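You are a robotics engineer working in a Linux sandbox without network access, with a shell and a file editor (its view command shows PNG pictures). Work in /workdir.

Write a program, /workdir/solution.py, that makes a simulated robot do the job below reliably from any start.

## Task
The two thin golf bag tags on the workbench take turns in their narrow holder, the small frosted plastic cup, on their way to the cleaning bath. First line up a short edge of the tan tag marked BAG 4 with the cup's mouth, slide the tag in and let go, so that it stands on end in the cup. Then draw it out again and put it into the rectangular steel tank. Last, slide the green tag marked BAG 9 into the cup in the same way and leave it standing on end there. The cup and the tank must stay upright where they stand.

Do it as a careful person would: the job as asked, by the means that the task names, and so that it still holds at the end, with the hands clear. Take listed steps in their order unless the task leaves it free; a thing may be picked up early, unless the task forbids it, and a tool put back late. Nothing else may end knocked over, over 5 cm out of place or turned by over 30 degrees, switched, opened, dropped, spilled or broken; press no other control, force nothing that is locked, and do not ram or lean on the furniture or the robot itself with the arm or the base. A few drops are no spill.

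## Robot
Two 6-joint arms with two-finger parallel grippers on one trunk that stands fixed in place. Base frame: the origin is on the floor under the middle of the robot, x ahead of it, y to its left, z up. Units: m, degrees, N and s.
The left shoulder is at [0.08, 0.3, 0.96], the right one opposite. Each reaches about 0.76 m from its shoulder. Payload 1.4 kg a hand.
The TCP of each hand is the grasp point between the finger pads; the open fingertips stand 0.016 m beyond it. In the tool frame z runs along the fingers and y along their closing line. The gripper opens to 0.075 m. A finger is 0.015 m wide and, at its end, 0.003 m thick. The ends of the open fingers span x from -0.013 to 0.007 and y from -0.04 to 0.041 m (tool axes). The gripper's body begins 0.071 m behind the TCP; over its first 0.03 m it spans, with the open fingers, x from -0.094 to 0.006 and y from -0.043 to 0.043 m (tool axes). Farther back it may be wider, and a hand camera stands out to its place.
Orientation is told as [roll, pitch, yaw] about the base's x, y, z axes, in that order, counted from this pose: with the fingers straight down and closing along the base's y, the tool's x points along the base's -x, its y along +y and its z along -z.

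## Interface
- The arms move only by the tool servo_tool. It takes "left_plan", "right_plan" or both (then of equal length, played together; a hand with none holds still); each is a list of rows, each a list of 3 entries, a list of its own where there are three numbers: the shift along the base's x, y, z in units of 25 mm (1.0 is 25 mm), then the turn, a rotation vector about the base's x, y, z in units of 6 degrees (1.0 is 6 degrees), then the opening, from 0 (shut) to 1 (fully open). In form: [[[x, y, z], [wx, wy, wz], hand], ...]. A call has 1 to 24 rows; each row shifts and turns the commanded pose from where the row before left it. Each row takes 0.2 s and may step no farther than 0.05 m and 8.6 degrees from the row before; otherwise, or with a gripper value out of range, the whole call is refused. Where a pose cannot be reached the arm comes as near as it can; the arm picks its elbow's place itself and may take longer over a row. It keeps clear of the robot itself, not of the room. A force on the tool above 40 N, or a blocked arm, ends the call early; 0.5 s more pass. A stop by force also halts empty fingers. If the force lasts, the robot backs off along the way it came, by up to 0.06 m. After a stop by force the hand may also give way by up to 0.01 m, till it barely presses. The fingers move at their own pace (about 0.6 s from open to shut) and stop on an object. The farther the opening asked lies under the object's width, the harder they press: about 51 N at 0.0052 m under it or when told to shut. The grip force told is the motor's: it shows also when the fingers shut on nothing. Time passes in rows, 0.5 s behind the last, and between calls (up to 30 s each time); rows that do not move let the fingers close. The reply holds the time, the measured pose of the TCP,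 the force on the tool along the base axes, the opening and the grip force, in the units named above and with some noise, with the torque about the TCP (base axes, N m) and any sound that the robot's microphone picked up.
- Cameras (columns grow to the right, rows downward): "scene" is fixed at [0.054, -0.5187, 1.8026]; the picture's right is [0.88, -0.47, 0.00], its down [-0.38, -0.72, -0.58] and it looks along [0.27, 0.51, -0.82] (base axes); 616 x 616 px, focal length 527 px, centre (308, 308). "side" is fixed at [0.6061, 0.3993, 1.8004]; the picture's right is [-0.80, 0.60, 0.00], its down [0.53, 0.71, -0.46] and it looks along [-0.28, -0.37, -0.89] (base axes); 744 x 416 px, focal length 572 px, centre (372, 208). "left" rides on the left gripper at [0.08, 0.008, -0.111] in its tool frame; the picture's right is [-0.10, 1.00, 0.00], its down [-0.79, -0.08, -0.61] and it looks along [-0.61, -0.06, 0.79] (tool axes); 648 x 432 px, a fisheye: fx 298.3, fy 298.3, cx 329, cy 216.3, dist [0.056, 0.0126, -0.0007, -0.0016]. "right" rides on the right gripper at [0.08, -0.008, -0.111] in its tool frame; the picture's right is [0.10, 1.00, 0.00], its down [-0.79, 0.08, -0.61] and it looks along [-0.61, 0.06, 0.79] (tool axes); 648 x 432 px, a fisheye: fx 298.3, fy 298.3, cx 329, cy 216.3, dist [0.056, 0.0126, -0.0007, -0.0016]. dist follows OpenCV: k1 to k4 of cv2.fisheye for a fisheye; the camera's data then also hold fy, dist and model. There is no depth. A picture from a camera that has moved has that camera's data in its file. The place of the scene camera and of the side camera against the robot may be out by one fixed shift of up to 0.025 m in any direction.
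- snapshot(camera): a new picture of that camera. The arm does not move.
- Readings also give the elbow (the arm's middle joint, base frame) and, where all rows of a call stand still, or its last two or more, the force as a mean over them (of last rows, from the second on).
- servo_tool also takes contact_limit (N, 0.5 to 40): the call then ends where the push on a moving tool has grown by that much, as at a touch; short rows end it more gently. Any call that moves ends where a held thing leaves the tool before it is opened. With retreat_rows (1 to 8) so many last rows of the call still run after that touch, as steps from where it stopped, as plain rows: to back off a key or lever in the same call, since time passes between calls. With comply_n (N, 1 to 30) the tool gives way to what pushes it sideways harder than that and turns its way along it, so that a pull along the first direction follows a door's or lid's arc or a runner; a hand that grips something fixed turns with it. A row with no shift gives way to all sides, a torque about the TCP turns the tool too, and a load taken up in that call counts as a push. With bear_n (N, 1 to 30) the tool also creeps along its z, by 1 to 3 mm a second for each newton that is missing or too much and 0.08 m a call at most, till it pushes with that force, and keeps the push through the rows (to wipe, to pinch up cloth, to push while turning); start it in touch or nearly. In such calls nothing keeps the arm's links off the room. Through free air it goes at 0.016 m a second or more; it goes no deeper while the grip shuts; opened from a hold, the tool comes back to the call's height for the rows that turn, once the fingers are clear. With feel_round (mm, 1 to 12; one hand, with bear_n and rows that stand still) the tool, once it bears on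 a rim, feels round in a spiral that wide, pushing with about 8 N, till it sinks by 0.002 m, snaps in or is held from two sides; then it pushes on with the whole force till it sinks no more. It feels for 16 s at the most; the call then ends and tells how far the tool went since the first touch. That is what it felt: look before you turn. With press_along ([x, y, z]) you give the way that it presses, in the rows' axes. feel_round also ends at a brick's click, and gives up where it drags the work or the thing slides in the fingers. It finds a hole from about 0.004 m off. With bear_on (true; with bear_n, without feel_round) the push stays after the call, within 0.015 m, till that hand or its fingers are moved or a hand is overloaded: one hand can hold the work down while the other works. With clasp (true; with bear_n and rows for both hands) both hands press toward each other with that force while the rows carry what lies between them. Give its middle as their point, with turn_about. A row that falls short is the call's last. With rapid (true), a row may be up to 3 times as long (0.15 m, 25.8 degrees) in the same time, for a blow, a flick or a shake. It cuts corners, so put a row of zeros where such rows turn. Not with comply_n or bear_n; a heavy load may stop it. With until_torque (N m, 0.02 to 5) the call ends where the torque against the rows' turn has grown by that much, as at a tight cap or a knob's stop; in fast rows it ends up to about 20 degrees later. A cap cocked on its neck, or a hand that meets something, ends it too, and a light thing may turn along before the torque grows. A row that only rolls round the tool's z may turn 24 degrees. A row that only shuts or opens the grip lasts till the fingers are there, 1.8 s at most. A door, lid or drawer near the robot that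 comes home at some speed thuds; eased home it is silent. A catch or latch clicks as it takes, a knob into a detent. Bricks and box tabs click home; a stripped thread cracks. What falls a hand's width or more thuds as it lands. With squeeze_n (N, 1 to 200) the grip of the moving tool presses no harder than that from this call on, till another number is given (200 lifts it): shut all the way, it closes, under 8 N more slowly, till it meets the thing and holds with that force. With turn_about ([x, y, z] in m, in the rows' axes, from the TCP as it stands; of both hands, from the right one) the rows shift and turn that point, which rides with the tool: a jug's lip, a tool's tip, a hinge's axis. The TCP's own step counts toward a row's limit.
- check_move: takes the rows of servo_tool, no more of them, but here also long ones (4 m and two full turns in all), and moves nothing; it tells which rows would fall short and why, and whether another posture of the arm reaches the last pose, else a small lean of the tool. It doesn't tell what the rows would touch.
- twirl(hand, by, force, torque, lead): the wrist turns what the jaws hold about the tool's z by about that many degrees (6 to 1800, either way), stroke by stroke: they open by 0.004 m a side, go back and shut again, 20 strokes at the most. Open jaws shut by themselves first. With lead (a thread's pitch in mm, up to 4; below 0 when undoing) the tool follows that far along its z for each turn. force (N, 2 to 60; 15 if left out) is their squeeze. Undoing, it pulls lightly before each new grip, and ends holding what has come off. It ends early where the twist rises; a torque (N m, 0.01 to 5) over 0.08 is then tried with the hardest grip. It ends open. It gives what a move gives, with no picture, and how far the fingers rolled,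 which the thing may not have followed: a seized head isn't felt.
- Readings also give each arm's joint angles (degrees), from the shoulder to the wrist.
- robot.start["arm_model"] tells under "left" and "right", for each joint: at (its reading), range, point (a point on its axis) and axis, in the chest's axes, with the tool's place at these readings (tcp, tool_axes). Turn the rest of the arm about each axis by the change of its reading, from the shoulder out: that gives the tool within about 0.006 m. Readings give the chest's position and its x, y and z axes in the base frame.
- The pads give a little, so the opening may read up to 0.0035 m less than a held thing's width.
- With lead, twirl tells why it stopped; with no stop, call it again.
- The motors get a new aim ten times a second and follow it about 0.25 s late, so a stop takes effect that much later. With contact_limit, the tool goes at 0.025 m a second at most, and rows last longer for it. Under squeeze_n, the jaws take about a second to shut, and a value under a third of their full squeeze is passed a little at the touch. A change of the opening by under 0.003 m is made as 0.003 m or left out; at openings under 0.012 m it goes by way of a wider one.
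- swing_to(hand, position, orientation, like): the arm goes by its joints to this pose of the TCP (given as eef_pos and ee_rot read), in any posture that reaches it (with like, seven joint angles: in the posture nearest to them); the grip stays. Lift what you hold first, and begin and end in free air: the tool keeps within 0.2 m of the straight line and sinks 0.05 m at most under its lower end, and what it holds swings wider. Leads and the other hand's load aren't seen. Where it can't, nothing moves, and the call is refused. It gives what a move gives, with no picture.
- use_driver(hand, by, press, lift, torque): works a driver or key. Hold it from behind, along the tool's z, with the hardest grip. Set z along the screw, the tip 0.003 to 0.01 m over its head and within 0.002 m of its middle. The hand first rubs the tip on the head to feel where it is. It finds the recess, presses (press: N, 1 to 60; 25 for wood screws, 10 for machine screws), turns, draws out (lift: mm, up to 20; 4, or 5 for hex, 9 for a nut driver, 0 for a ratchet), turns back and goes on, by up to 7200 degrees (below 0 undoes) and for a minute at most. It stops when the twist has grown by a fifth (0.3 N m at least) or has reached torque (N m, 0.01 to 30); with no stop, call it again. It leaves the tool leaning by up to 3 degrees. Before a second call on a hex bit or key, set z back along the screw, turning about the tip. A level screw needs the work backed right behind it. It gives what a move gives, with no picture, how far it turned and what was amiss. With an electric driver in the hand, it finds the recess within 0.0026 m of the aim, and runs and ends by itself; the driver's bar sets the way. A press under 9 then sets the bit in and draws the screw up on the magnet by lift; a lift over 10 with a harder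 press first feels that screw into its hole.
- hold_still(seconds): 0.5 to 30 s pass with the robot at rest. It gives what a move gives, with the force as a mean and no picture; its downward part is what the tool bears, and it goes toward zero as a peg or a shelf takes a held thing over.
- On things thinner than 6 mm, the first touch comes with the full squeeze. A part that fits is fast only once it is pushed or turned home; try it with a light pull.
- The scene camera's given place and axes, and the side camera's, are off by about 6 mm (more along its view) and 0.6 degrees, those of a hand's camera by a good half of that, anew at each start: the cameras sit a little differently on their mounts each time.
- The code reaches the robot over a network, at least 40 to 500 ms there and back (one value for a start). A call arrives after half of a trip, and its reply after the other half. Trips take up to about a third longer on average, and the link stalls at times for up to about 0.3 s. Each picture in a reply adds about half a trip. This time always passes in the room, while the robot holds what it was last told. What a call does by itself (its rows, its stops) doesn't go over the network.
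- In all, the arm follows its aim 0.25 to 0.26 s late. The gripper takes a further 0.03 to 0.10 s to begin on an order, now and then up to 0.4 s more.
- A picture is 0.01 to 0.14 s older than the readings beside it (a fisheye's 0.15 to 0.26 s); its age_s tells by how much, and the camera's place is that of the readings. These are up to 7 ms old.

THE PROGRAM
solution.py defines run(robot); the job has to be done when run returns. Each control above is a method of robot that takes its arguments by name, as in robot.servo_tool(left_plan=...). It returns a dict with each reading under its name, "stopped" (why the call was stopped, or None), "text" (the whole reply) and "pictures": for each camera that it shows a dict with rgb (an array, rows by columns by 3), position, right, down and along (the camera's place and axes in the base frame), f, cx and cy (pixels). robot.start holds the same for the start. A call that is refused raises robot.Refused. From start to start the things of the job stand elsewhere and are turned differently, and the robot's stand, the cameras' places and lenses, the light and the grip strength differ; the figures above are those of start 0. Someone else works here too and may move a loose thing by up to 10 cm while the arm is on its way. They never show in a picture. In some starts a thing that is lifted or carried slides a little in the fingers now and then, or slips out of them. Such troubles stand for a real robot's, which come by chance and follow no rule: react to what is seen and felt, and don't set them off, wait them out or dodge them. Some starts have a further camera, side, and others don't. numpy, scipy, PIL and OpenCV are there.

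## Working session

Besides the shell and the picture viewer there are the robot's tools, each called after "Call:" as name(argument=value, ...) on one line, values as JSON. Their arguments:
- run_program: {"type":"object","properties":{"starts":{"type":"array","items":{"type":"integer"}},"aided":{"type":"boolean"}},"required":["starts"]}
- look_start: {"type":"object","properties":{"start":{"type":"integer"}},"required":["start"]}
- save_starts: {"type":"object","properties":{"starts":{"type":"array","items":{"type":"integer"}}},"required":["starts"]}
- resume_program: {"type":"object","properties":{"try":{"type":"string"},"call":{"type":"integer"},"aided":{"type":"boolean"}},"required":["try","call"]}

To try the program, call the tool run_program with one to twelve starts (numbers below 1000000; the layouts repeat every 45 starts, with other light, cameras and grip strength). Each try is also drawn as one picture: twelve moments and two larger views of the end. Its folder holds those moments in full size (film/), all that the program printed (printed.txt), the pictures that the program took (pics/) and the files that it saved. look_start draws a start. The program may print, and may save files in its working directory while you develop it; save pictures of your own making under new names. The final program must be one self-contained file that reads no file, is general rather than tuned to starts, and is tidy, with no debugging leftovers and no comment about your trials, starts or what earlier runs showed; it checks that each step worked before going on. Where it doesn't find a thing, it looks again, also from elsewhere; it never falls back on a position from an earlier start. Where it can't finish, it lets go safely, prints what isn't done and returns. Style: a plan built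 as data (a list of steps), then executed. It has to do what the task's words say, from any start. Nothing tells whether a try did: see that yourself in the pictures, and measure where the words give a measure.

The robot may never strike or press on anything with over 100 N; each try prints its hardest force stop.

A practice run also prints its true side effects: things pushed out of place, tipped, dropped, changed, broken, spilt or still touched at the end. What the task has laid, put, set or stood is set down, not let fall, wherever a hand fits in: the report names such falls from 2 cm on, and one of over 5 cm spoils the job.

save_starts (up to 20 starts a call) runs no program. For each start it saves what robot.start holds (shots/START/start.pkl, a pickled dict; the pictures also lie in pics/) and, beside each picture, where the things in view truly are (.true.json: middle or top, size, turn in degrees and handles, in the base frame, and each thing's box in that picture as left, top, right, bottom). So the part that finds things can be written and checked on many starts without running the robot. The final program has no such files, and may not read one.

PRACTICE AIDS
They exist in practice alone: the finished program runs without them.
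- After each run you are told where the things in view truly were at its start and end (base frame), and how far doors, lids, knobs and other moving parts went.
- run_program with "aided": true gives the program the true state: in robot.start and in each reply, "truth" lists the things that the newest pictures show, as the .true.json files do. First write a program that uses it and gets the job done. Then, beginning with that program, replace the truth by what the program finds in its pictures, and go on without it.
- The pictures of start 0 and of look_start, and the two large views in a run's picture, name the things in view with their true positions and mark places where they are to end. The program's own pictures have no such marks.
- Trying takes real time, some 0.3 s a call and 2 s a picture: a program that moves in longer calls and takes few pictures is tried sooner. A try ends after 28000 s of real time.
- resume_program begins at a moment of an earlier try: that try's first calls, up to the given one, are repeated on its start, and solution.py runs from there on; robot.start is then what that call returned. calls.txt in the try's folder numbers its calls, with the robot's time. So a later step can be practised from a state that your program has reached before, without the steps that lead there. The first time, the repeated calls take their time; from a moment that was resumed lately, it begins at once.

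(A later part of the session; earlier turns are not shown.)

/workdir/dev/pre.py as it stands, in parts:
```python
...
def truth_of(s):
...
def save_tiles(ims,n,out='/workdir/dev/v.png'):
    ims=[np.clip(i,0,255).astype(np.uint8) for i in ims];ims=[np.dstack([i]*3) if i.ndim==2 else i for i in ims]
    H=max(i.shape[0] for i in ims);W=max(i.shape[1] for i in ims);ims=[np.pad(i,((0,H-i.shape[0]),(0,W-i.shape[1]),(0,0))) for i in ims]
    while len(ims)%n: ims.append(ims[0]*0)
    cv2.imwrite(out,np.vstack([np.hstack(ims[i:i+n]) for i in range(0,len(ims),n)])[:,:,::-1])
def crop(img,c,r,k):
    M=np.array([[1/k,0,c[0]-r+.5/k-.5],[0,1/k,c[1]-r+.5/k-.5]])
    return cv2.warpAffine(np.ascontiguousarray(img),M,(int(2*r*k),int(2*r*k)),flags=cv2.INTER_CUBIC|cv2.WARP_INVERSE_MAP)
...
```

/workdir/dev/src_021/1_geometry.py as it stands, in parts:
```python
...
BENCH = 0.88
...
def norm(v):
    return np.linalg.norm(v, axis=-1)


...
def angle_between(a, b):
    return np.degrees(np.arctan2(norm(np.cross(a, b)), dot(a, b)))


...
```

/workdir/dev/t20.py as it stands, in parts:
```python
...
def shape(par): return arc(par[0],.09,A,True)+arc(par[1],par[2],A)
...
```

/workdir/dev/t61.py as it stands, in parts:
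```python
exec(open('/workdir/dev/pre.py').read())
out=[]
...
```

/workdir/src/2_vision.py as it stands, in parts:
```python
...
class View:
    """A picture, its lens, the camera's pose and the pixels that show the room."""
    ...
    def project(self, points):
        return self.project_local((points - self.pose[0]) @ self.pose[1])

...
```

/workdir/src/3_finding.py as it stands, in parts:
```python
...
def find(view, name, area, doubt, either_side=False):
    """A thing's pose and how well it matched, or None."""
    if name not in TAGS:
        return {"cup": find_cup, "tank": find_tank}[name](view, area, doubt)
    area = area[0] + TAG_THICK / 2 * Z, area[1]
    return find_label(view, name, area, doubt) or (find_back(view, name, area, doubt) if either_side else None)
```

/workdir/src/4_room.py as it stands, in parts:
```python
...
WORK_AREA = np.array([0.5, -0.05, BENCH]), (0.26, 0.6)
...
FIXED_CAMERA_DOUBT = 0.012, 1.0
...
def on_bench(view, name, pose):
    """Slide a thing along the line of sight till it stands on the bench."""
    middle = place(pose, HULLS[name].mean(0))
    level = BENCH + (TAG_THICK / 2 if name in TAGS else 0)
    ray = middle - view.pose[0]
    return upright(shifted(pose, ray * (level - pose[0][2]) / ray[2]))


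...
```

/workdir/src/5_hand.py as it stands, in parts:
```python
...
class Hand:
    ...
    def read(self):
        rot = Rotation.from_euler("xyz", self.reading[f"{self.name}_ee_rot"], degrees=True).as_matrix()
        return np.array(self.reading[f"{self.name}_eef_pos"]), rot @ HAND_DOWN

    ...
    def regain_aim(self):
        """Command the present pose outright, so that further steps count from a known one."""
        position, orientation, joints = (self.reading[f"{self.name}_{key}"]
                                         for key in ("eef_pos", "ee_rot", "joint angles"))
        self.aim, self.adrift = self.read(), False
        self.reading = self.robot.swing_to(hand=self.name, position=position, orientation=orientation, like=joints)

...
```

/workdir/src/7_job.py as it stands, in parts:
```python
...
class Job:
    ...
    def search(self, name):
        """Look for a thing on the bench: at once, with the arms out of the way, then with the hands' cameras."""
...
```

Call:
run_program(starts=[219,222,263,229,234,238,242,247,252,257])

```text
start 219: the program ran to its end; ended at 246 s after 154 calls; force stops 0; side effects: none; picture: runs/025_start219/film.png
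truly, at the start (base frame, m): bag tag middle [0.364, -0.143, 0.882], turned 153.0 degrees; dosing cup top [0.427, 0.057, 0.884], turned -99.0 degrees; ultrasonic pot top [0.386, 0.234, 0.884], turned -65.0 degrees; bag tag middle [0.499, -0.157, 0.882], turned 172.0 degrees; screw of the shaft vise middle [0.29, -0.57, 0.961], turned to 0.0 degrees (shut 0.0, open 2880.0); lift-out tank of the ultrasonic bath middle [0.386, 0.234, 0.93], turned -65.0 degrees; jaw of the shaft vise middle [0.419, -0.57, 0.944], slid to 0.0 (shut 0.0, open 0.048); clear dosing cup middle [0.427, 0.057, 0.925], turned -99.0 degrees; wooden shoe brush middle [0.57, 0.3, 0.899], turned -90.0 degrees; trolley battery middle [0.57, 0.505, 0.955], turned -90.0 degrees; blow button of the air compressor middle [0.615, -0.365, 0.932], slid to -0.0 (shut 0.0, open 0.003); red ball marker middle [0.52, -0.212, 0.882], turned 90.0 degrees
truly, at the end (base frame, m): dosing cup top [0.428, 0.056, 0.884], turned -99.0 degrees; ultrasonic pot top [0.386, 0.234, 0.884], turned -65.0 degrees; bag tag middle [0.425, 0.054, 0.926], turned -136.0 degrees; screw of the shaft vise middle [0.29, -0.57, 0.961], turned to 0.0 degrees (shut 0.0, open 2880.0); jaw of the shaft vise middle [0.419, -0.57, 0.944], slid to 0.0 (shut 0.0, open 0.048); lift-out tank of the ultrasonic bath middle [0.386, 0.234, 0.93], turned -65.0 degrees; trolley battery middle [0.57, 0.505, 0.955], turned -90.0 degrees; trolley battery middle [0.57, 0.675, 0.955], turned -90.0 degrees
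truly, parts that move: screw of the shaft vise turns from 0 (shut) to 2880 (open) degrees: 0 at the start, 0 to 0 on the way, 0 at the end; jaw of the shaft vise slides from 0 (shut) to 48 (open) mm: 0 at the start, 0 to 0 on the way, 0 at the end; blow button of the air compressor slides from 0 (shut) to 3 (open) mm: -0 at the start, -0 to -0 on the way, -0 at the end
pick up the tan tag
stand the tan tag in the cup
draw the tan tag out of the cup
put the tan tag into the tank
pick up the green tag
stand the green tag in the cup
Done.
calls 154 cpu 74

start 222: the program ran to its end; ended at 300 s after 185 calls; force stops 0; side effects: none; picture: runs/025_start222/film.png
truly, at the start (base frame, m): bag tag middle [0.34, -0.092, 0.882], turned -135.0 degrees; dosing cup top [0.488, 0.087, 0.884], turned -3.0 degrees; ultrasonic pot top [0.449, 0.249, 0.884], turned -30.0 degrees; bag tag middle [0.398, -0.204, 0.882], turned 165.0 degrees; screw of the shaft vise middle [0.29, -0.37, 0.961], turned to 0.0 degrees (shut 0.0, open 2880.0); lift-out tank of the ultrasonic bath middle [0.449, 0.249, 0.93], turned -30.0 degrees; jaw of the shaft vise middle [0.419, -0.37, 0.944], slid to 0.0 (shut 0.0, open 0.048); clear dosing cup middle [0.488, 0.087, 0.925], turned -3.0 degrees; red ball marker middle [0.52, -0.244, 0.882], turned 90.0 degrees; wooden shoe brush middle [0.57, 0.5, 0.899], turned -90.0 degrees; power switch of the shoe buffer middle [0.593, -0.67, 0.97], turned to -7.0 degrees (shut -7.0, open 7.0); polishing cloth middle [0.702, 0.268, 0.883], its own corners [[0.603, 0.371, 0.884], [0.597, 0.174, 0.883], [0.796, 0.168, 0.883], [0.802, 0.365, 0.884]], 100% lying open
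truly, at the end (base frame, m): dosing cup top [0.487, 0.087, 0.884], turned -3.0 degrees; ultrasonic pot top [0.449, 0.249, 0.884], turned -30.0 degrees; bag tag middle [0.485, 0.085, 0.926], turned -140.0 degrees; screw of the shaft vise middle [0.29, -0.37, 0.961], turned to 0.0 degrees (shut 0.0, open 2880.0); jaw of the shaft vise middle [0.419, -0.37, 0.944], slid to 0.0 (shut 0.0, open 0.048); lift-out tank of the ultrasonic bath middle [0.449, 0.249, 0.93], turned -30.0 degrees; wooden shoe brush middle [0.57, 0.5, 0.899], turned -90.0 degrees; power switch of the shoe buffer middle [0.593, -0.67, 0.97], turned to -7.0 degrees (shut -7.0, open 7.0)
truly, parts that move: screw of the shaft vise turns from 0 (shut) to 2880 (open) degrees: 0 at the start, 0 to 0 on the way, 0 at the end; jaw of the shaft vise slides from 0 (shut) to 48 (open) mm: 0 at the start, 0 to 0 on the way, 0 at the end; power switch of the shoe buffer turns from -7 (shut) to 7 (open) degrees: -7 at the start, -7 to -7 on the way, -7 at the end; blow button of the air compressor slides from 0 (shut) to 3 (open) mm: -0 at the start, -0 to -0 on the way, -0 at the end; tan tees drawer of the parts cabinet slides from 0 (shut) to 110 (open) mm: 0 at the start, 0 to 0 on the way, 0 at the end; black tees drawer of the parts cabinet slides from 0 (shut) to 110 (open) mm: 0 at the start, 0 to 0 on the way, 0 at the end
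pick up the tan tag
  trouble: the tan tag is not seen under the hand
  stock tan bench at call 13
pick up the tan tag
stand the tan tag in the cup
draw the tan tag out of the cup
put the tan tag into the tank
pick up the green tag
stand the green tag in the cup
Done.
calls 185 cpu 88

start 263: the program ran to its end; ended at 298 s after 177 calls; force stops 0; side effects: none; picture: runs/025_start263/film.png
truly, at the start (base frame, m): bag tag middle [0.416, -0.202, 0.882], turned 79.0 degrees; dosing cup top [0.507, -0.015, 0.884], turned 130.0 degrees; ultrasonic pot top [0.42, 0.268, 0.884], turned 43.0 degrees; bag tag middle [0.398, -0.095, 0.882], turned 17.0 degrees; screw of the shaft vise middle [0.29, -0.57, 0.961], turned to 0.0 degrees (shut 0.0, open 2880.0); jaw of the shaft vise middle [0.419, -0.57, 0.944], slid to 0.0 (shut 0.0, open 0.048); lift-out tank of the ultrasonic bath middle [0.42, 0.268, 0.93], turned 43.0 degrees; trolley battery middle [0.57, 0.505, 0.955], turned -90.0 degrees; wooden shoe brush middle [0.57, 0.3, 0.899], turned -90.0 degrees; trolley battery middle [0.57, 0.675, 0.955], turned -90.0 degrees; blow button of the air compressor middle [0.615, -0.365, 0.932], slid to -0.0 (shut 0.0, open 0.003); red ball marker middle [0.52, -0.217, 0.882], turned 90.0 degrees
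truly, at the end (base frame, m): dosing cup top [0.503, -0.013, 0.884], turned 131.0 degrees; ultrasonic pot top [0.42, 0.268, 0.884], turned 43.0 degrees; bag tag middle [0.502, -0.011, 0.926], turned 146.0 degrees; screw of the shaft vise middle [0.29, -0.57, 0.961], turned to 0.0 degrees (shut 0.0, open 2880.0); jaw of the shaft vise middle [0.419, -0.57, 0.944], slid to 0.0 (shut 0.0, open 0.048); lift-out tank of the ultrasonic bath middle [0.42, 0.268, 0.93], turned 43.0 degrees; trolley battery middle [0.57, 0.505, 0.955], turned -90.0 degrees; trolley battery middle [0.57, 0.675, 0.955], turned -90.0 degrees
truly, parts that move: screw of the shaft vise turns from 0 (shut) to 2880 (open) degrees: 0 at the start, 0 to 0 on the way, 0 at the end; jaw of the shaft vise slides from 0 (shut) to 48 (open) mm: 0 at the start, 0 to 0 on the way, 0 at the end; blow button of the air compressor slides from 0 (shut) to 3 (open) mm: -0 at the start, -0 to -0 on the way, -0 at the end; black tees drawer of the parts cabinet slides from 0 (shut) to 110 (open) mm: 0 at the start, 0 to 0 on the way, 0 at the end; green tees drawer of the parts cabinet slides from 0 (shut) to 110 (open) mm: 0 at the start, 0 to 0 on the way, 0 at the end; orange tees drawer of the parts cabinet slides from 0 (shut) to 110 (open) mm: 0 at the start, 0 to 0 on the way, 0 at the end; tan tees drawer of the parts cabinet slides from 0 (shut) to 110 (open) mm: 0 at the start, 0 to 0 on the way, 0 at the end; power switch of the battery charger turns from -7 (shut) to 7 (open) degrees: -7 at the start, -7 to -7 on the way, -7 at the end
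pick up the tan tag
  trouble: the tan tag is not seen under the hand
  stock tan bench at call 10
pick up the tan tag
  trouble: the right arm stopped: stopped in row 5 (right hand): the held thing left the tool; the commanded pose is now the measured one
  stock tan bench at call 30
pick up the tan tag
stand the tan tag in the cup
draw the tan tag out of the cup
put the tan tag into the tank
pick up the green tag
stand the green tag in the cup
Done.
calls 177 cpu 82

start 229: the program ran to its end; ended at 238 s after 137 calls; force stops 0; side effects: none; picture: runs/025_start229/film.png
truly, at the start (base frame, m): bag tag middle [0.341, -0.137, 0.882], turned 147.0 degrees; dosing cup top [0.431, 0.029, 0.884], turned -23.0 degrees; ultrasonic pot top [0.428, 0.206, 0.884], turned 31.0 degrees; bag tag middle [0.511, -0.174, 0.882], turned 140.0 degrees; lift-out tank of the ultrasonic bath middle [0.428, 0.206, 0.93], turned 31.0 degrees; screw of the shaft vise middle [0.29, -0.67, 0.961], turned to 0.0 degrees (shut 0.0, open 2880.0); jaw of the shaft vise middle [0.419, -0.67, 0.944], slid to 0.0 (shut 0.0, open 0.048); trolley battery middle [0.57, 0.405, 0.955], turned -90.0 degrees; wooden shoe brush middle [0.57, 0.2, 0.899], turned -90.0 degrees; clear dosing cup middle [0.431, 0.029, 0.925], turned -23.0 degrees; red ball marker middle [0.52, -0.28, 0.882], turned 90.0 degrees; trolley battery middle [0.57, 0.575, 0.955], turned -90.0 degrees; blow button of the air compressor middle [0.615, -0.465, 0.932], slid to -0.0 (shut 0.0, open 0.003)
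truly, at the end (base frame, m): bag tag middle [0.41, 0.196, 0.905], turned 40.0 degrees; dosing cup top [0.432, 0.026, 0.884], turned -23.0 degrees; ultrasonic pot top [0.428, 0.206, 0.884], turned 31.0 degrees; bag tag middle [0.432, 0.028, 0.926], turned -146.0 degrees; screw of the shaft vise middle [0.29, -0.67, 0.961], turned to 0.0 degrees (shut 0.0, open 2880.0); jaw of the shaft vise middle [0.419, -0.67, 0.944], slid to 0.0 (shut 0.0, open 0.048); start button of the shoe dryer middle [0.493, 0.718, 0.915], slid to -0.0 (shut 0.0, open 0.003); trolley battery middle [0.57, 0.575, 0.955], turned -90.0 degrees; trolley battery middle [0.57, 0.405, 0.955], turned -90.0 degrees
truly, parts that move: screw of the shaft vise turns from 0 (shut) to 2880 (open) degrees: 0 at the start, 0 to 0 on the way, 0 at the end; jaw of the shaft vise slides from 0 (shut) to 48 (open) mm: 0 at the start, 0 to 0 on the way, 0 at the end; blow button of the air compressor slides from 0 (shut) to 3 (open) mm: -0 at the start, -0 to -0 on the way, -0 at the end; start button of the shoe dryer slides from 0 (shut) to 3 (open) mm: -0 at the start, -0 to -0 on the way, -0 at the end; power switch of the battery charger turns from -7 (shut) to 7 (open) degrees: -7 at the start, -7 to -7 on the way, -7 at the end
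pick up the tan tag
  trouble: the tan tag is not seen under the hand
  stock tan bench at call 12
pick up the tan tag
stand the tan tag in the cup
draw the tan tag out of the cup
put the tan tag into the tank
pick up the green tag
stand the green tag in the cup
Done.
calls 137 cpu 77

start 234: the program ran to its end; ended at 350 s after 204 calls; force stops 0; side effects: none; picture: runs/025_start234/film.png
truly, at the start (base frame, m): bag tag middle [0.375, -0.188, 0.882], turned 162.0 degrees; dosing cup top [0.481, -0.002, 0.884], turned 108.0 degrees; ultrasonic pot top [0.444, 0.2, 0.884], turned -178.0 degrees; bag tag middle [0.496, -0.144, 0.882], turned 113.0 degrees; screw of the shaft vise middle [0.29, -0.47, 0.961], turned to 0.0 degrees (shut 0.0, open 2880.0); jaw of the shaft vise middle [0.419, -0.47, 0.944], slid to 0.0 (shut 0.0, open 0.048); lift-out tank of the ultrasonic bath middle [0.444, 0.2, 0.93], turned -178.0 degrees; wooden shoe brush middle [0.57, 0.4, 0.899], turned -90.0 degrees; clear dosing cup middle [0.481, -0.002, 0.925], turned 108.0 degrees; red ball marker middle [0.52, -0.244, 0.882], turned 90.0 degrees; trolley battery middle [0.57, 0.605, 0.955], turned -90.0 degrees; blow button of the air compressor middle [0.615, -0.265, 0.932], slid to -0.0 (shut 0.0, open 0.003); polishing cloth middle [0.702, 0.168, 0.883], its own corners [[0.603, 0.271, 0.884], [0.597, 0.074, 0.883], [0.796, 0.068, 0.883], [0.802, 0.265, 0.884]], 100% lying open
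truly, at the end (base frame, m): dosing cup top [0.48, -0.002, 0.884], turned 108.0 degrees; ultrasonic pot top [0.444, 0.2, 0.884], turned -178.0 degrees; bag tag middle [0.478, -0.002, 0.926], turned 33.0 degrees; screw of the shaft vise middle [0.29, -0.47, 0.961], turned to 0.0 degrees (shut 0.0, open 2880.0); jaw of the shaft vise middle [0.419, -0.47, 0.944], slid to 0.0 (shut 0.0, open 0.048); trolley battery middle [0.57, 0.605, 0.955], turned -90.0 degrees; wooden shoe brush middle [0.57, 0.4, 0.899], turned -90.0 degrees
truly, parts that move: screw of the shaft vise turns from 0 (shut) to 2880 (open) degrees: 0 at the start, 0 to 0 on the way, 0 at the end; jaw of the shaft vise slides from 0 (shut) to 48 (open) mm: 0 at the start, 0 to 0 on the way, 0 at the end; blow button of the air compressor slides from 0 (shut) to 3 (open) mm: -0 at the start, -0 to -0 on the way, -0 at the end; tan tees drawer of the parts cabinet slides from 0 (shut) to 110 (open) mm: 0 at the start, 0 to 0 on the way, 0 at the end; black tees drawer of the parts cabinet slides from 0 (shut) to 110 (open) mm: 0 at the start, 0 to 0 on the way, 0 at the end; green tees drawer of the parts cabinet slides from 0 (shut) to 110 (open) mm: 0 at the start, 0 to 0 on the way, 0 at the end
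pick up the tan tag
  trouble: the tan tag is not seen under the hand
  stock tan bench at call 10
pick up the tan tag
stand the tan tag in the cup
draw the tan tag out of the cup
put the tan tag into the tank
  trouble: the tank is not seen under the hand
  stock tan faces at call 106
put the tan tag into the tank
pick up the green tag
stand the green tag in the cup
Done.
calls 204 cpu 92

start 238: the program ran to its end; ended at 315 s after 178 calls; force stops 0; side effects: none; picture: runs/025_start238/film.png
truly, at the start (base frame, m): bag tag middle [0.389, -0.112, 0.882], turned -97.0 degrees; dosing cup top [0.543, -0.065, 0.884], turned -8.0 degrees; ultrasonic pot top [0.48, 0.068, 0.884], turned 3.0 degrees; bag tag middle [0.49, -0.192, 0.882], turned 150.0 degrees; red ball marker middle [0.57, -0.365, 0.882], turned 90.0 degrees; lift-out tank of the ultrasonic bath middle [0.48, 0.068, 0.93], turned 3.0 degrees; trolley battery middle [0.62, 0.255, 0.955], turned -90.0 degrees; clear dosing cup middle [0.543, -0.065, 0.925], turned -8.0 degrees; trolley battery middle [0.62, 0.425, 0.955], turned -90.0 degrees; start button of the shoe dryer middle [0.543, 0.568, 0.915], slid to -0.0 (shut 0.0, open 0.003); wooden shoe brush middle [0.62, 0.05, 0.899], turned -90.0 degrees; power switch of the air compressor middle [0.503, 0.21, 0.525], turned to -7.0 degrees (shut -7.0, open 7.0)
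truly, at the end (base frame, m): dosing cup top [0.541, -0.064, 0.884], turned -7.0 degrees; ultrasonic pot top [0.48, 0.068, 0.884], turned 3.0 degrees; bag tag middle [0.535, -0.068, 0.926], turned -157.0 degrees; screw of the shaft vise middle [0.34, -0.82, 0.961], turned to 0.0 degrees (shut 0.0, open 2880.0); door of the shoe dryer middle [0.564, 0.725, 1.066], turned to 0.0 degrees (shut 0.0, open 90.0); jaw of the shaft vise middle [0.469, -0.82, 0.944], slid to 0.0 (shut 0.0, open 0.048)
truly, parts that move: start button of the shoe dryer slides from 0 (shut) to 3 (open) mm: -0 at the start, -0 to -0 on the way, -0 at the end; power switch of the air compressor turns from -7 (shut) to 7 (open) degrees: -7 at the start, -7 to -7 on the way, -7 at the end; door of the shoe dryer turns from 0 (shut) to 90 (open) degrees: 0 at the start, 0 to 0 on the way, 0 at the end; yellow tees drawer of the parts cabinet slides from 0 (shut) to 110 (open) mm: 0 at the start, 0 to 0 on the way, 0 at the end; jaw of the shaft vise slides from 0 (shut) to 48 (open) mm: 0 at the start, 0 to 0 on the way, 0 at the end; power switch of the battery charger turns from -7 (shut) to 7 (open) degrees: -7 at the start, -7 to -7 on the way, -7 at the end; screw of the shaft vise turns from 0 (shut) to 2880 (open) degrees: 0 at the start, 0 to 0 on the way, 0 at the end; green tees drawer of the parts cabinet slides from 0 (shut) to 110 (open) mm: 0 at the start, 0 to 0 on the way, 0 at the end
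pick up the tan tag
  trouble: the right arm stopped: stopped in row 5 (right hand): the held thing left the tool; the commanded pose is now the measured one
  stock tan bench at call 22
pick up the tan tag
stand the tan tag in the cup
draw the tan tag out of the cup
put the tan tag into the tank
pick up the green tag
stand the green tag in the cup
Done.
calls 178 cpu 80

start 242: the program ran to its end; ended at 287 s after 147 calls; force stops 0; side effects: none; picture: runs/025_start242/film.png
truly, at the start (base frame, m): bag tag middle [0.347, -0.192, 0.882], turned 110.0 degrees; dosing cup top [0.517, -0.127, 0.884], turned 64.0 degrees; ultrasonic pot top [0.391, 0.119, 0.884], turned 63.0 degrees; bag tag middle [0.448, -0.36, 0.882], turned -35.0 degrees; screw of the shaft vise middle [0.29, -0.57, 0.961], turned to 0.0 degrees (shut 0.0, open 2880.0); jaw of the shaft vise middle [0.419, -0.57, 0.944], slid to 0.0 (shut 0.0, open 0.048); lift-out tank of the ultrasonic bath middle [0.391, 0.119, 0.93], turned 63.0 degrees; wooden shoe brush middle [0.57, 0.3, 0.899], turned -90.0 degrees; red ball marker middle [0.52, -0.388, 0.882], turned 90.0 degrees; trolley battery middle [0.57, 0.505, 0.955], turned -90.0 degrees; blow button of the air compressor middle [0.615, -0.365, 0.932], slid to -0.0 (shut 0.0, open 0.003)
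truly, at the end (base frame, m): bag tag middle [0.398, 0.148, 0.905], turned -20.0 degrees; dosing cup top [0.517, -0.127, 0.884], turned 64.0 degrees; ultrasonic pot top [0.391, 0.119, 0.884], turned 63.0 degrees; bag tag middle [0.52, -0.125, 0.926], turned -168.0 degrees; screw of the shaft vise middle [0.29, -0.57, 0.961], turned to 0.0 degrees (shut 0.0, open 2880.0); jaw of the shaft vise middle [0.419, -0.57, 0.944], slid to 0.0 (shut 0.0, open 0.048); trolley battery middle [0.57, 0.505, 0.955], turned -90.0 degrees; red ball marker middle [0.52, -0.388, 0.882], turned 90.0 degrees; trolley battery middle [0.57, 0.675, 0.955], turned -90.0 degrees
truly, parts that move: screw of the shaft vise turns from 0 (shut) to 2880 (open) degrees: 0 at the start, 0 to 0 on the way, 0 at the end; jaw of the shaft vise slides from 0 (shut) to 48 (open) mm: 0 at the start, 0 to 0 on the way, 0 at the end; blow button of the air compressor slides from 0 (shut) to 3 (open) mm: -0 at the start, -0 to -0 on the way, -0 at the end; black tees drawer of the parts cabinet slides from 0 (shut) to 110 (open) mm: 0 at the start, 0 to 0 on the way, 0 at the end; orange tees drawer of the parts cabinet slides from 0 (shut) to 110 (open) mm: 0 at the start, 0 to 0 on the way, 0 at the end; tan tees drawer of the parts cabinet slides from 0 (shut) to 110 (open) mm: 0 at the start, 0 to 0 on the way, 0 at the end
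pick up the tan tag
stand the tan tag in the cup
draw the tan tag out of the cup
put the tan tag into the tank
pick up the green tag
stand the green tag in the cup
Done.
calls 147 cpu 69

start 247: the program ran to its end; ended at 293 s after 157 calls; force stops 0; side effects: none; picture: runs/025_start247/film.png
truly, at the start (base frame, m): bag tag middle [0.336, -0.096, 0.882], turned -38.0 degrees; dosing cup top [0.491, -0.002, 0.884], turned -141.0 degrees; ultrasonic pot top [0.429, 0.355, 0.884], turned 166.0 degrees; bag tag middle [0.448, -0.198, 0.882], turned 157.0 degrees; screw of the shaft vise middle [0.29, -0.57, 0.961], turned to 0.0 degrees (shut 0.0, open 2880.0); lift-out tank of the ultrasonic bath middle [0.429, 0.355, 0.93], turned 166.0 degrees; jaw of the shaft vise middle [0.419, -0.57, 0.944], slid to 0.0 (shut 0.0, open 0.048); wooden shoe brush middle [0.57, 0.3, 0.899], turned -90.0 degrees; trolley battery middle [0.57, 0.505, 0.955], turned -90.0 degrees; clear dosing cup middle [0.491, -0.002, 0.925], turned -141.0 degrees; red ball marker middle [0.52, -0.222, 0.882], turned 90.0 degrees; blow button of the air compressor middle [0.615, -0.365, 0.932], slid to -0.0 (shut 0.0, open 0.003)
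truly, at the end (base frame, m): bag tag middle [0.449, 0.35, 0.905], turned -15.0 degrees; dosing cup top [0.491, -0.002, 0.884], turned -141.0 degrees; ultrasonic pot top [0.429, 0.355, 0.884], turned 166.0 degrees; bag tag middle [0.489, -0.004, 0.926], turned 35.0 degrees; screw of the shaft vise middle [0.29, -0.57, 0.961], turned to 0.0 degrees (shut 0.0, open 2880.0); jaw of the shaft vise middle [0.419, -0.57, 0.944], slid to 0.0 (shut 0.0, open 0.048); lift-out tank of the ultrasonic bath middle [0.429, 0.355, 0.93], turned 166.0 degrees; trolley battery middle [0.57, 0.505, 0.955], turned -90.0 degrees; trolley battery middle [0.57, 0.675, 0.955], turned -90.0 degrees
truly, parts that move: screw of the shaft vise turns from 0 (shut) to 2880 (open) degrees: 0 at the start, 0 to 0 on the way, 0 at the end; jaw of the shaft vise slides from 0 (shut) to 48 (open) mm: 0 at the start, 0 to 0 on the way, 0 at the end; blow button of the air compressor slides from 0 (shut) to 3 (open) mm: -0 at the start, -0 to -0 on the way, -0 at the end; black tees drawer of the parts cabinet slides from 0 (shut) to 110 (open) mm: 0 at the start, 0 to 0 on the way, 0 at the end; orange tees drawer of the parts cabinet slides from 0 (shut) to 110 (open) mm: 0 at the start, 0 to 0 on the way, 0 at the end; tan tees drawer of the parts cabinet slides from 0 (shut) to 110 (open) mm: 0 at the start, 0 to 0 on the way, 0 at the end; green tees drawer of the parts cabinet slides from 0 (shut) to 110 (open) mm: 0 at the start, 0 to 0 on the way, 0 at the end
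pick up the tan tag
stand the tan tag in the cup
draw the tan tag out of the cup
put the tan tag into the tank
pick up the green tag
  trouble: the green tag is not seen under the hand
  stock green bench at call 116
pick up the green tag
stand the green tag in the cup
Done.
calls 157 cpu 74

start 252: the program ran to its end; ended at 327 s after 177 calls; force stops 0; side effects: none; picture: runs/025_start252/film.png
truly, at the start (base frame, m): bag tag middle [0.415, -0.238, 0.882], turned -33.0 degrees; dosing cup top [0.532, 0.027, 0.884], turned -38.0 degrees; ultrasonic pot top [0.369, 0.183, 0.884], turned -6.0 degrees; bag tag middle [0.49, -0.336, 0.882], turned 8.0 degrees; lift-out tank of the ultrasonic bath middle [0.369, 0.183, 0.93], turned -6.0 degrees; screw of the shaft vise middle [0.29, -0.67, 0.961], turned to 0.0 degrees (shut 0.0, open 2880.0); red ball marker middle [0.469, -0.4, 0.882], turned 90.0 degrees; jaw of the shaft vise middle [0.419, -0.67, 0.944], slid to 0.0 (shut 0.0, open 0.048); trolley battery middle [0.57, 0.405, 0.955], turned -90.0 degrees; wooden shoe brush middle [0.57, 0.2, 0.899], turned -90.0 degrees; clear dosing cup middle [0.532, 0.027, 0.925], turned -38.0 degrees; trolley battery middle [0.57, 0.575, 0.955], turned -90.0 degrees; blow button of the air compressor middle [0.615, -0.465, 0.932], slid to -0.0 (shut 0.0, open 0.003)
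truly, at the end (base frame, m): dosing cup top [0.533, 0.024, 0.884], turned -37.0 degrees; ultrasonic pot top [0.369, 0.183, 0.884], turned -6.0 degrees; bag tag middle [0.536, 0.027, 0.926], turned -142.0 degrees; screw of the shaft vise middle [0.29, -0.67, 0.961], turned to 0.0 degrees (shut 0.0, open 2880.0); jaw of the shaft vise middle [0.419, -0.67, 0.944], slid to 0.0 (shut 0.0, open 0.048); red ball marker middle [0.469, -0.4, 0.882], turned 90.0 degrees; trolley battery middle [0.57, 0.575, 0.955], turned -90.0 degrees; trolley battery middle [0.57, 0.405, 0.955], turned -90.0 degrees; lift-out tank of the ultrasonic bath middle [0.369, 0.183, 0.93], turned -6.0 degrees
truly, parts that move: screw of the shaft vise turns from 0 (shut) to 2880 (open) degrees: 0 at the start, 0 to 0 on the way, 0 at the end; jaw of the shaft vise slides from 0 (shut) to 48 (open) mm: 0 at the start, 0 to 0 on the way, 0 at the end; blow button of the air compressor slides from 0 (shut) to 3 (open) mm: -0 at the start, -0 to -0 on the way, -0 at the end; start button of the shoe dryer slides from 0 (shut) to 3 (open) mm: -0 at the start, -0 to -0 on the way, -0 at the end; green tees drawer of the parts cabinet slides from 0 (shut) to 110 (open) mm: 0 at the start, 0 to 0 on the way, 0 at the end; yellow tees drawer of the parts cabinet slides from 0 (shut) to 110 (open) mm: 0 at the start, 0 to 0 on the way, 0 at the end; orange tees drawer of the parts cabinet slides from 0 (shut) to 110 (open) mm: 0 at the start, 0 to 0 on the way, 0 at the end; black tees drawer of the parts cabinet slides from 0 (shut) to 110 (open) mm: 0 at the start, 0 to 0 on the way, 0 at the end
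pick up the tan tag
stand the tan tag in the cup
draw the tan tag out of the cup
put the tan tag into the tank
pick up the green tag
stand the green tag in the cup
Done.
calls 177 cpu 82

start 257: the program ran to its end; ended at 260 s after 143 calls; force stops 0; side effects: none; picture: runs/025_start257/film.png
truly, at the start (base frame, m): bag tag middle [0.335, -0.227, 0.882], turned -33.0 degrees; dosing cup top [0.476, -0.077, 0.884], turned 7.0 degrees; ultrasonic pot top [0.396, 0.188, 0.884], turned -6.0 degrees; bag tag middle [0.46, -0.281, 0.882], turned -81.0 degrees; screw of the shaft vise middle [0.29, -0.62, 0.961], turned to 0.0 degrees (shut 0.0, open 2880.0); lift-out tank of the ultrasonic bath middle [0.396, 0.188, 0.93], turned -6.0 degrees; jaw of the shaft vise middle [0.419, -0.62, 0.944], slid to 0.0 (shut 0.0, open 0.048); wooden shoe brush middle [0.57, 0.25, 0.899], turned -90.0 degrees; trolley battery middle [0.57, 0.455, 0.955], turned -90.0 degrees; red ball marker middle [0.52, -0.302, 0.882], turned 90.0 degrees; blow button of the air compressor middle [0.615, -0.415, 0.932], slid to -0.0 (shut 0.0, open 0.003); trolley battery middle [0.57, 0.625, 0.955], turned -90.0 degrees; clear dosing cup middle [0.476, -0.077, 0.925], turned 7.0 degrees
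truly, at the end (base frame, m): dosing cup top [0.477, -0.078, 0.884], turned 7.0 degrees; ultrasonic pot top [0.396, 0.188, 0.884], turned -6.0 degrees; bag tag middle [0.474, -0.079, 0.926], turned -148.0 degrees; screw of the shaft vise middle [0.29, -0.62, 0.961], turned to 0.0 degrees (shut 0.0, open 2880.0); jaw of the shaft vise middle [0.419, -0.62, 0.944], slid to 0.0 (shut 0.0, open 0.048); trolley battery middle [0.57, 0.455, 0.955], turned -90.0 degrees; trolley battery middle [0.57, 0.625, 0.955], turned -90.0 degrees; start button of the shoe dryer middle [0.493, 0.768, 0.915], slid to -0.0 (shut 0.0, open 0.003)
truly, parts that move: screw of the shaft vise turns from 0 (shut) to 2880 (open) degrees: 0 at the start, 0 to 0 on the way, 0 at the end; jaw of the shaft vise slides from 0 (shut) to 48 (open) mm: 0 at the start, 0 to 0 on the way, 0 at the end; blow button of the air compressor slides from 0 (shut) to 3 (open) mm: -0 at the start, -0 to -0 on the way, -0 at the end; start button of the shoe dryer slides from 0 (shut) to 3 (open) mm: -0 at the start, -0 to -0 on the way, -0 at the end; black tees drawer of the parts cabinet slides from 0 (shut) to 110 (open) mm: 0 at the start, 0 to 0 on the way, 0 at the end; orange tees drawer of the parts cabinet slides from 0 (shut) to 110 (open) mm: 0 at the start, 0 to 0 on the way, 0 at the end
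pick up the tan tag
  trouble: the tan tag is not seen under the hand
  stock tan bench at call 10
pick up the tan tag
stand the tan tag in the cup
draw the tan tag out of the cup
put the tan tag into the tank
pick up the green tag
stand the green tag in the cup
Done.
calls 143 cpu 80
```

```bash
cd /workdir && ls runs/025_start219/film | tr '\n' ' '; cat > dev/ends.py <<'E'
"""ends.py prefix -> dev/v.png: the end of each try (scene), its last look into the tank, and its last look into the cup."""
exec(open('/workdir/dev/pre.py').read())
import re
ims=[]
for d in sorted(glob.glob(f'/workdir/runs/{sys.argv[1]}_start*'))[int(sys.argv[2]):int(sys.argv[3])]:
    J=json.load(open(d+'/pics/000_scene.json'));J=J.get('camera',J)
    rgb=lambda f:cv2.imread(f)[:,:,::-1]
    first=View({**J,'rgb':rgb(d+'/pics/000_scene.png')})
    tank,cup=(on_bench(first,n,f[0]) if (f:=find(first,n,WORK_AREA,FIXED_CAMERA_DOUBT)) else (np.array([.47,0,BENCH]),np.eye(3)) for n in('tank','cup'))
    last=rgb(sorted(glob.glob(d+'/film/*'))[-1]);k=last.shape[1]/first.red.shape[1]
    a=crop(last,k*first.project((tank[0]+cup[0])/2+.04*Z),100*k,1.3/k);cv2.putText(a,d.split('_')[-1],(3,14),0,.5,(255,255,0),1)
    hands=sorted(f for f in glob.glob(d+'/pics/*.png') if re.search(r'\d+_(left|right)\.png$',f))[2:];best=None
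    for f in hands:
        J=json.load(open(f[:-3]+'json'));J=J.get('camera',J);p=np.array(J['position']);to=tank[0]+.04*Z-p
        if norm(to)<.42 and angle_between(to,np.array(J['along']))<33 and norm(to)>.2: best=(f,J)
    v=View({**best[1],'rgb':rgb(best[0])});b=crop(v.picture['rgb'],v.project(tank[0]+.04*Z),110,1.18)
    c=crop(rgb(hands[-1]),(329,120),110,1.18)
    ims+=[a,b,c]
save_tiles(ims,6)
E
python dev/ends.py 025 0 10
```

```text
00_0s.png 01_30s.png 02_51s.png 03_70s.png 04_88s.png 05_101s.png 06_124s.png 07_146s.png 08_164s.png 09_188s.png 10_214s.png 11_246s.png 
```

View /workdir/dev/v.png

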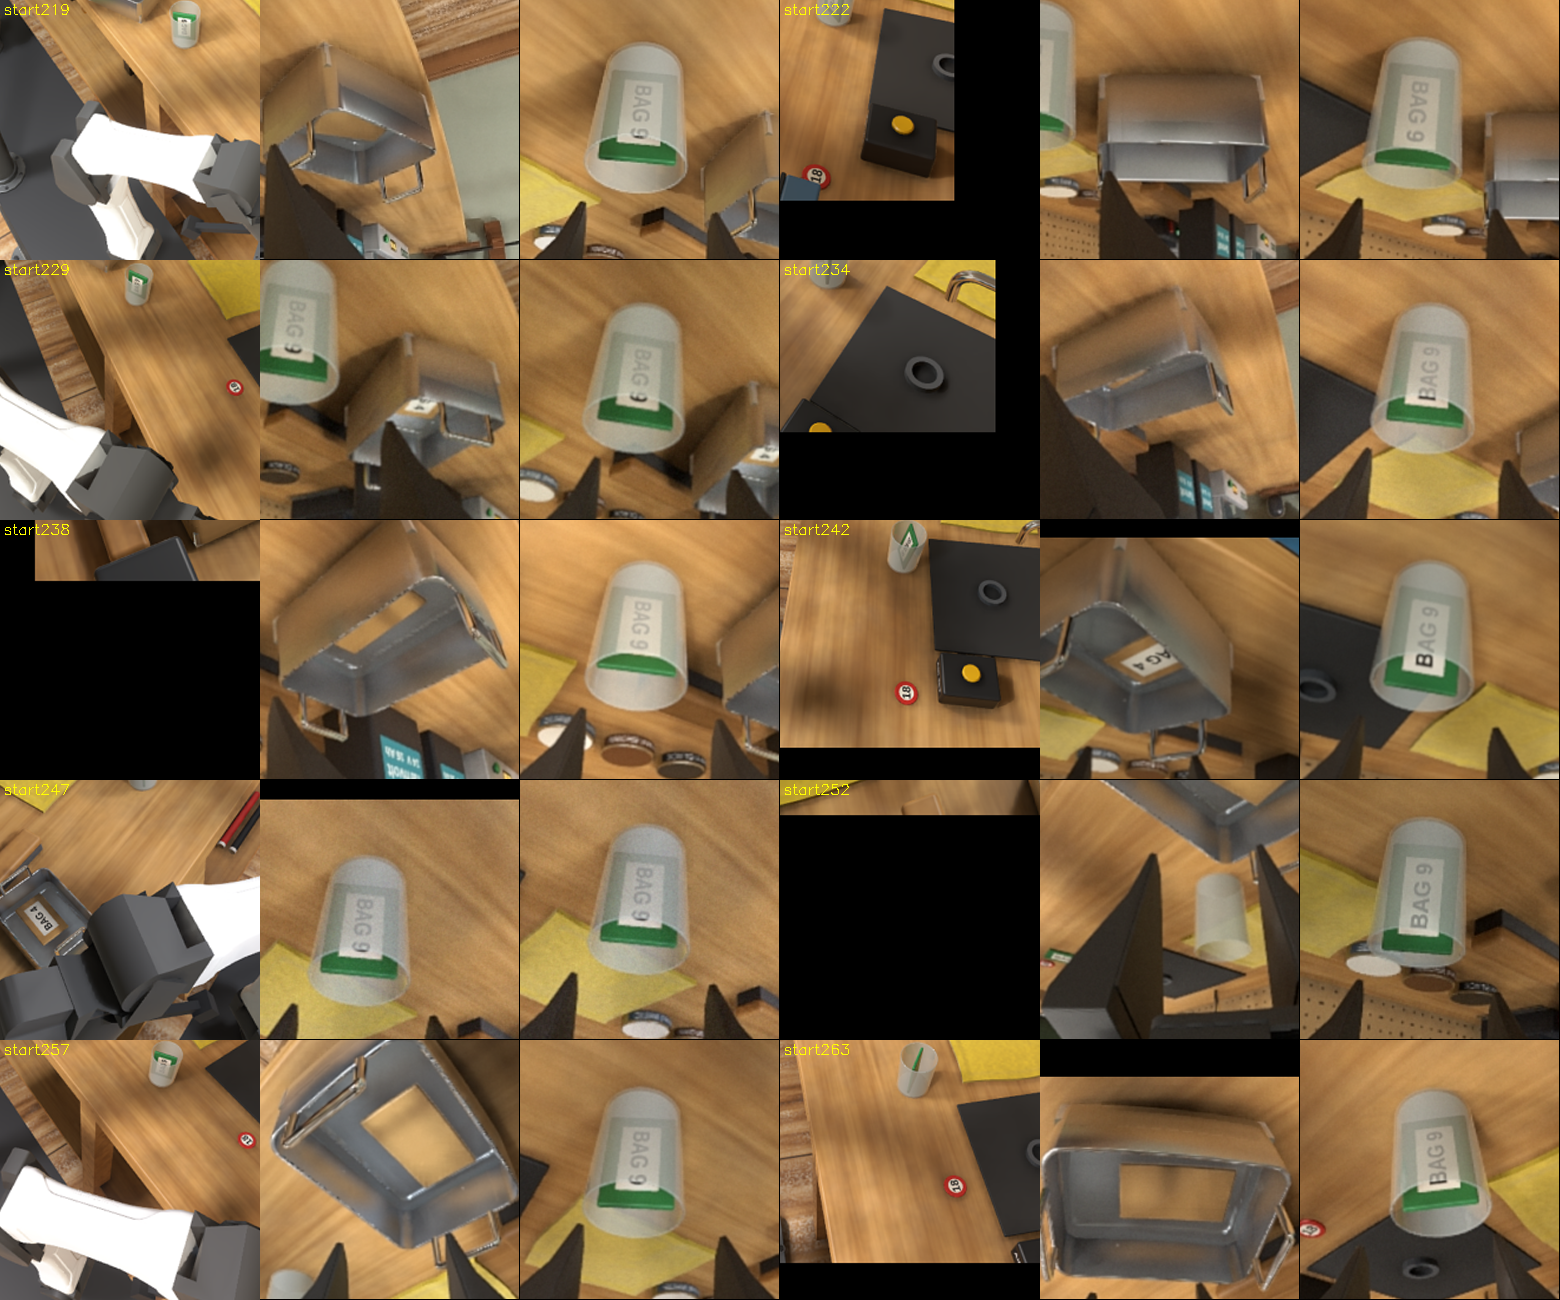

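```bash
cd /workdir && cat > dev/ends.py <<'E'
"""ends.py prefix first last -> dev/v.png: the last film frame of each try, and the look that checks the tank."""
exec(open('/workdir/dev/pre.py').read())
import re
ims=[]
for d in sorted(glob.glob(f'/workdir/runs/{sys.argv[1]}_start*'))[int(sys.argv[2]):int(sys.argv[3])]:
    rgb=lambda f:np.ascontiguousarray(cv2.imread(f)[:,:,::-1])
    st,T=truth_of(int(d.split('start')[-1])%45);tank=T['tank'][0]+.04*Z
    a=cv2.resize(rgb(sorted(glob.glob(d+'/film/*'))[-1]),(390,390),interpolation=cv2.INTER_AREA);cv2.putText(a,d.split('_')[-1],(3,14),0,.5,(255,255,0),1)
    looks=[]
    for f in sorted(f for f in glob.glob(d+'/pics/*.png') if re.search(r'\d+_(left|right)\.png$',f))[2:]:
        J=json.load(open(f[:-3]+'json'));J=J.get('camera',J);to=tank-J['position']
        off=angle_between(to,np.array(J['along'])-.38*np.array(J['down']))
        if .21<norm(to)<.42 and off<16: looks.append((f,J))
    f,J=looks[-1];v=View({**J,'rgb':rgb(f)});ims+=[a,crop(v.picture['rgb'],v.project(tank),130,1.5)]
save_tiles(ims,4)
E
python dev/ends.py 025 0 10
```

```text
(no output)
```

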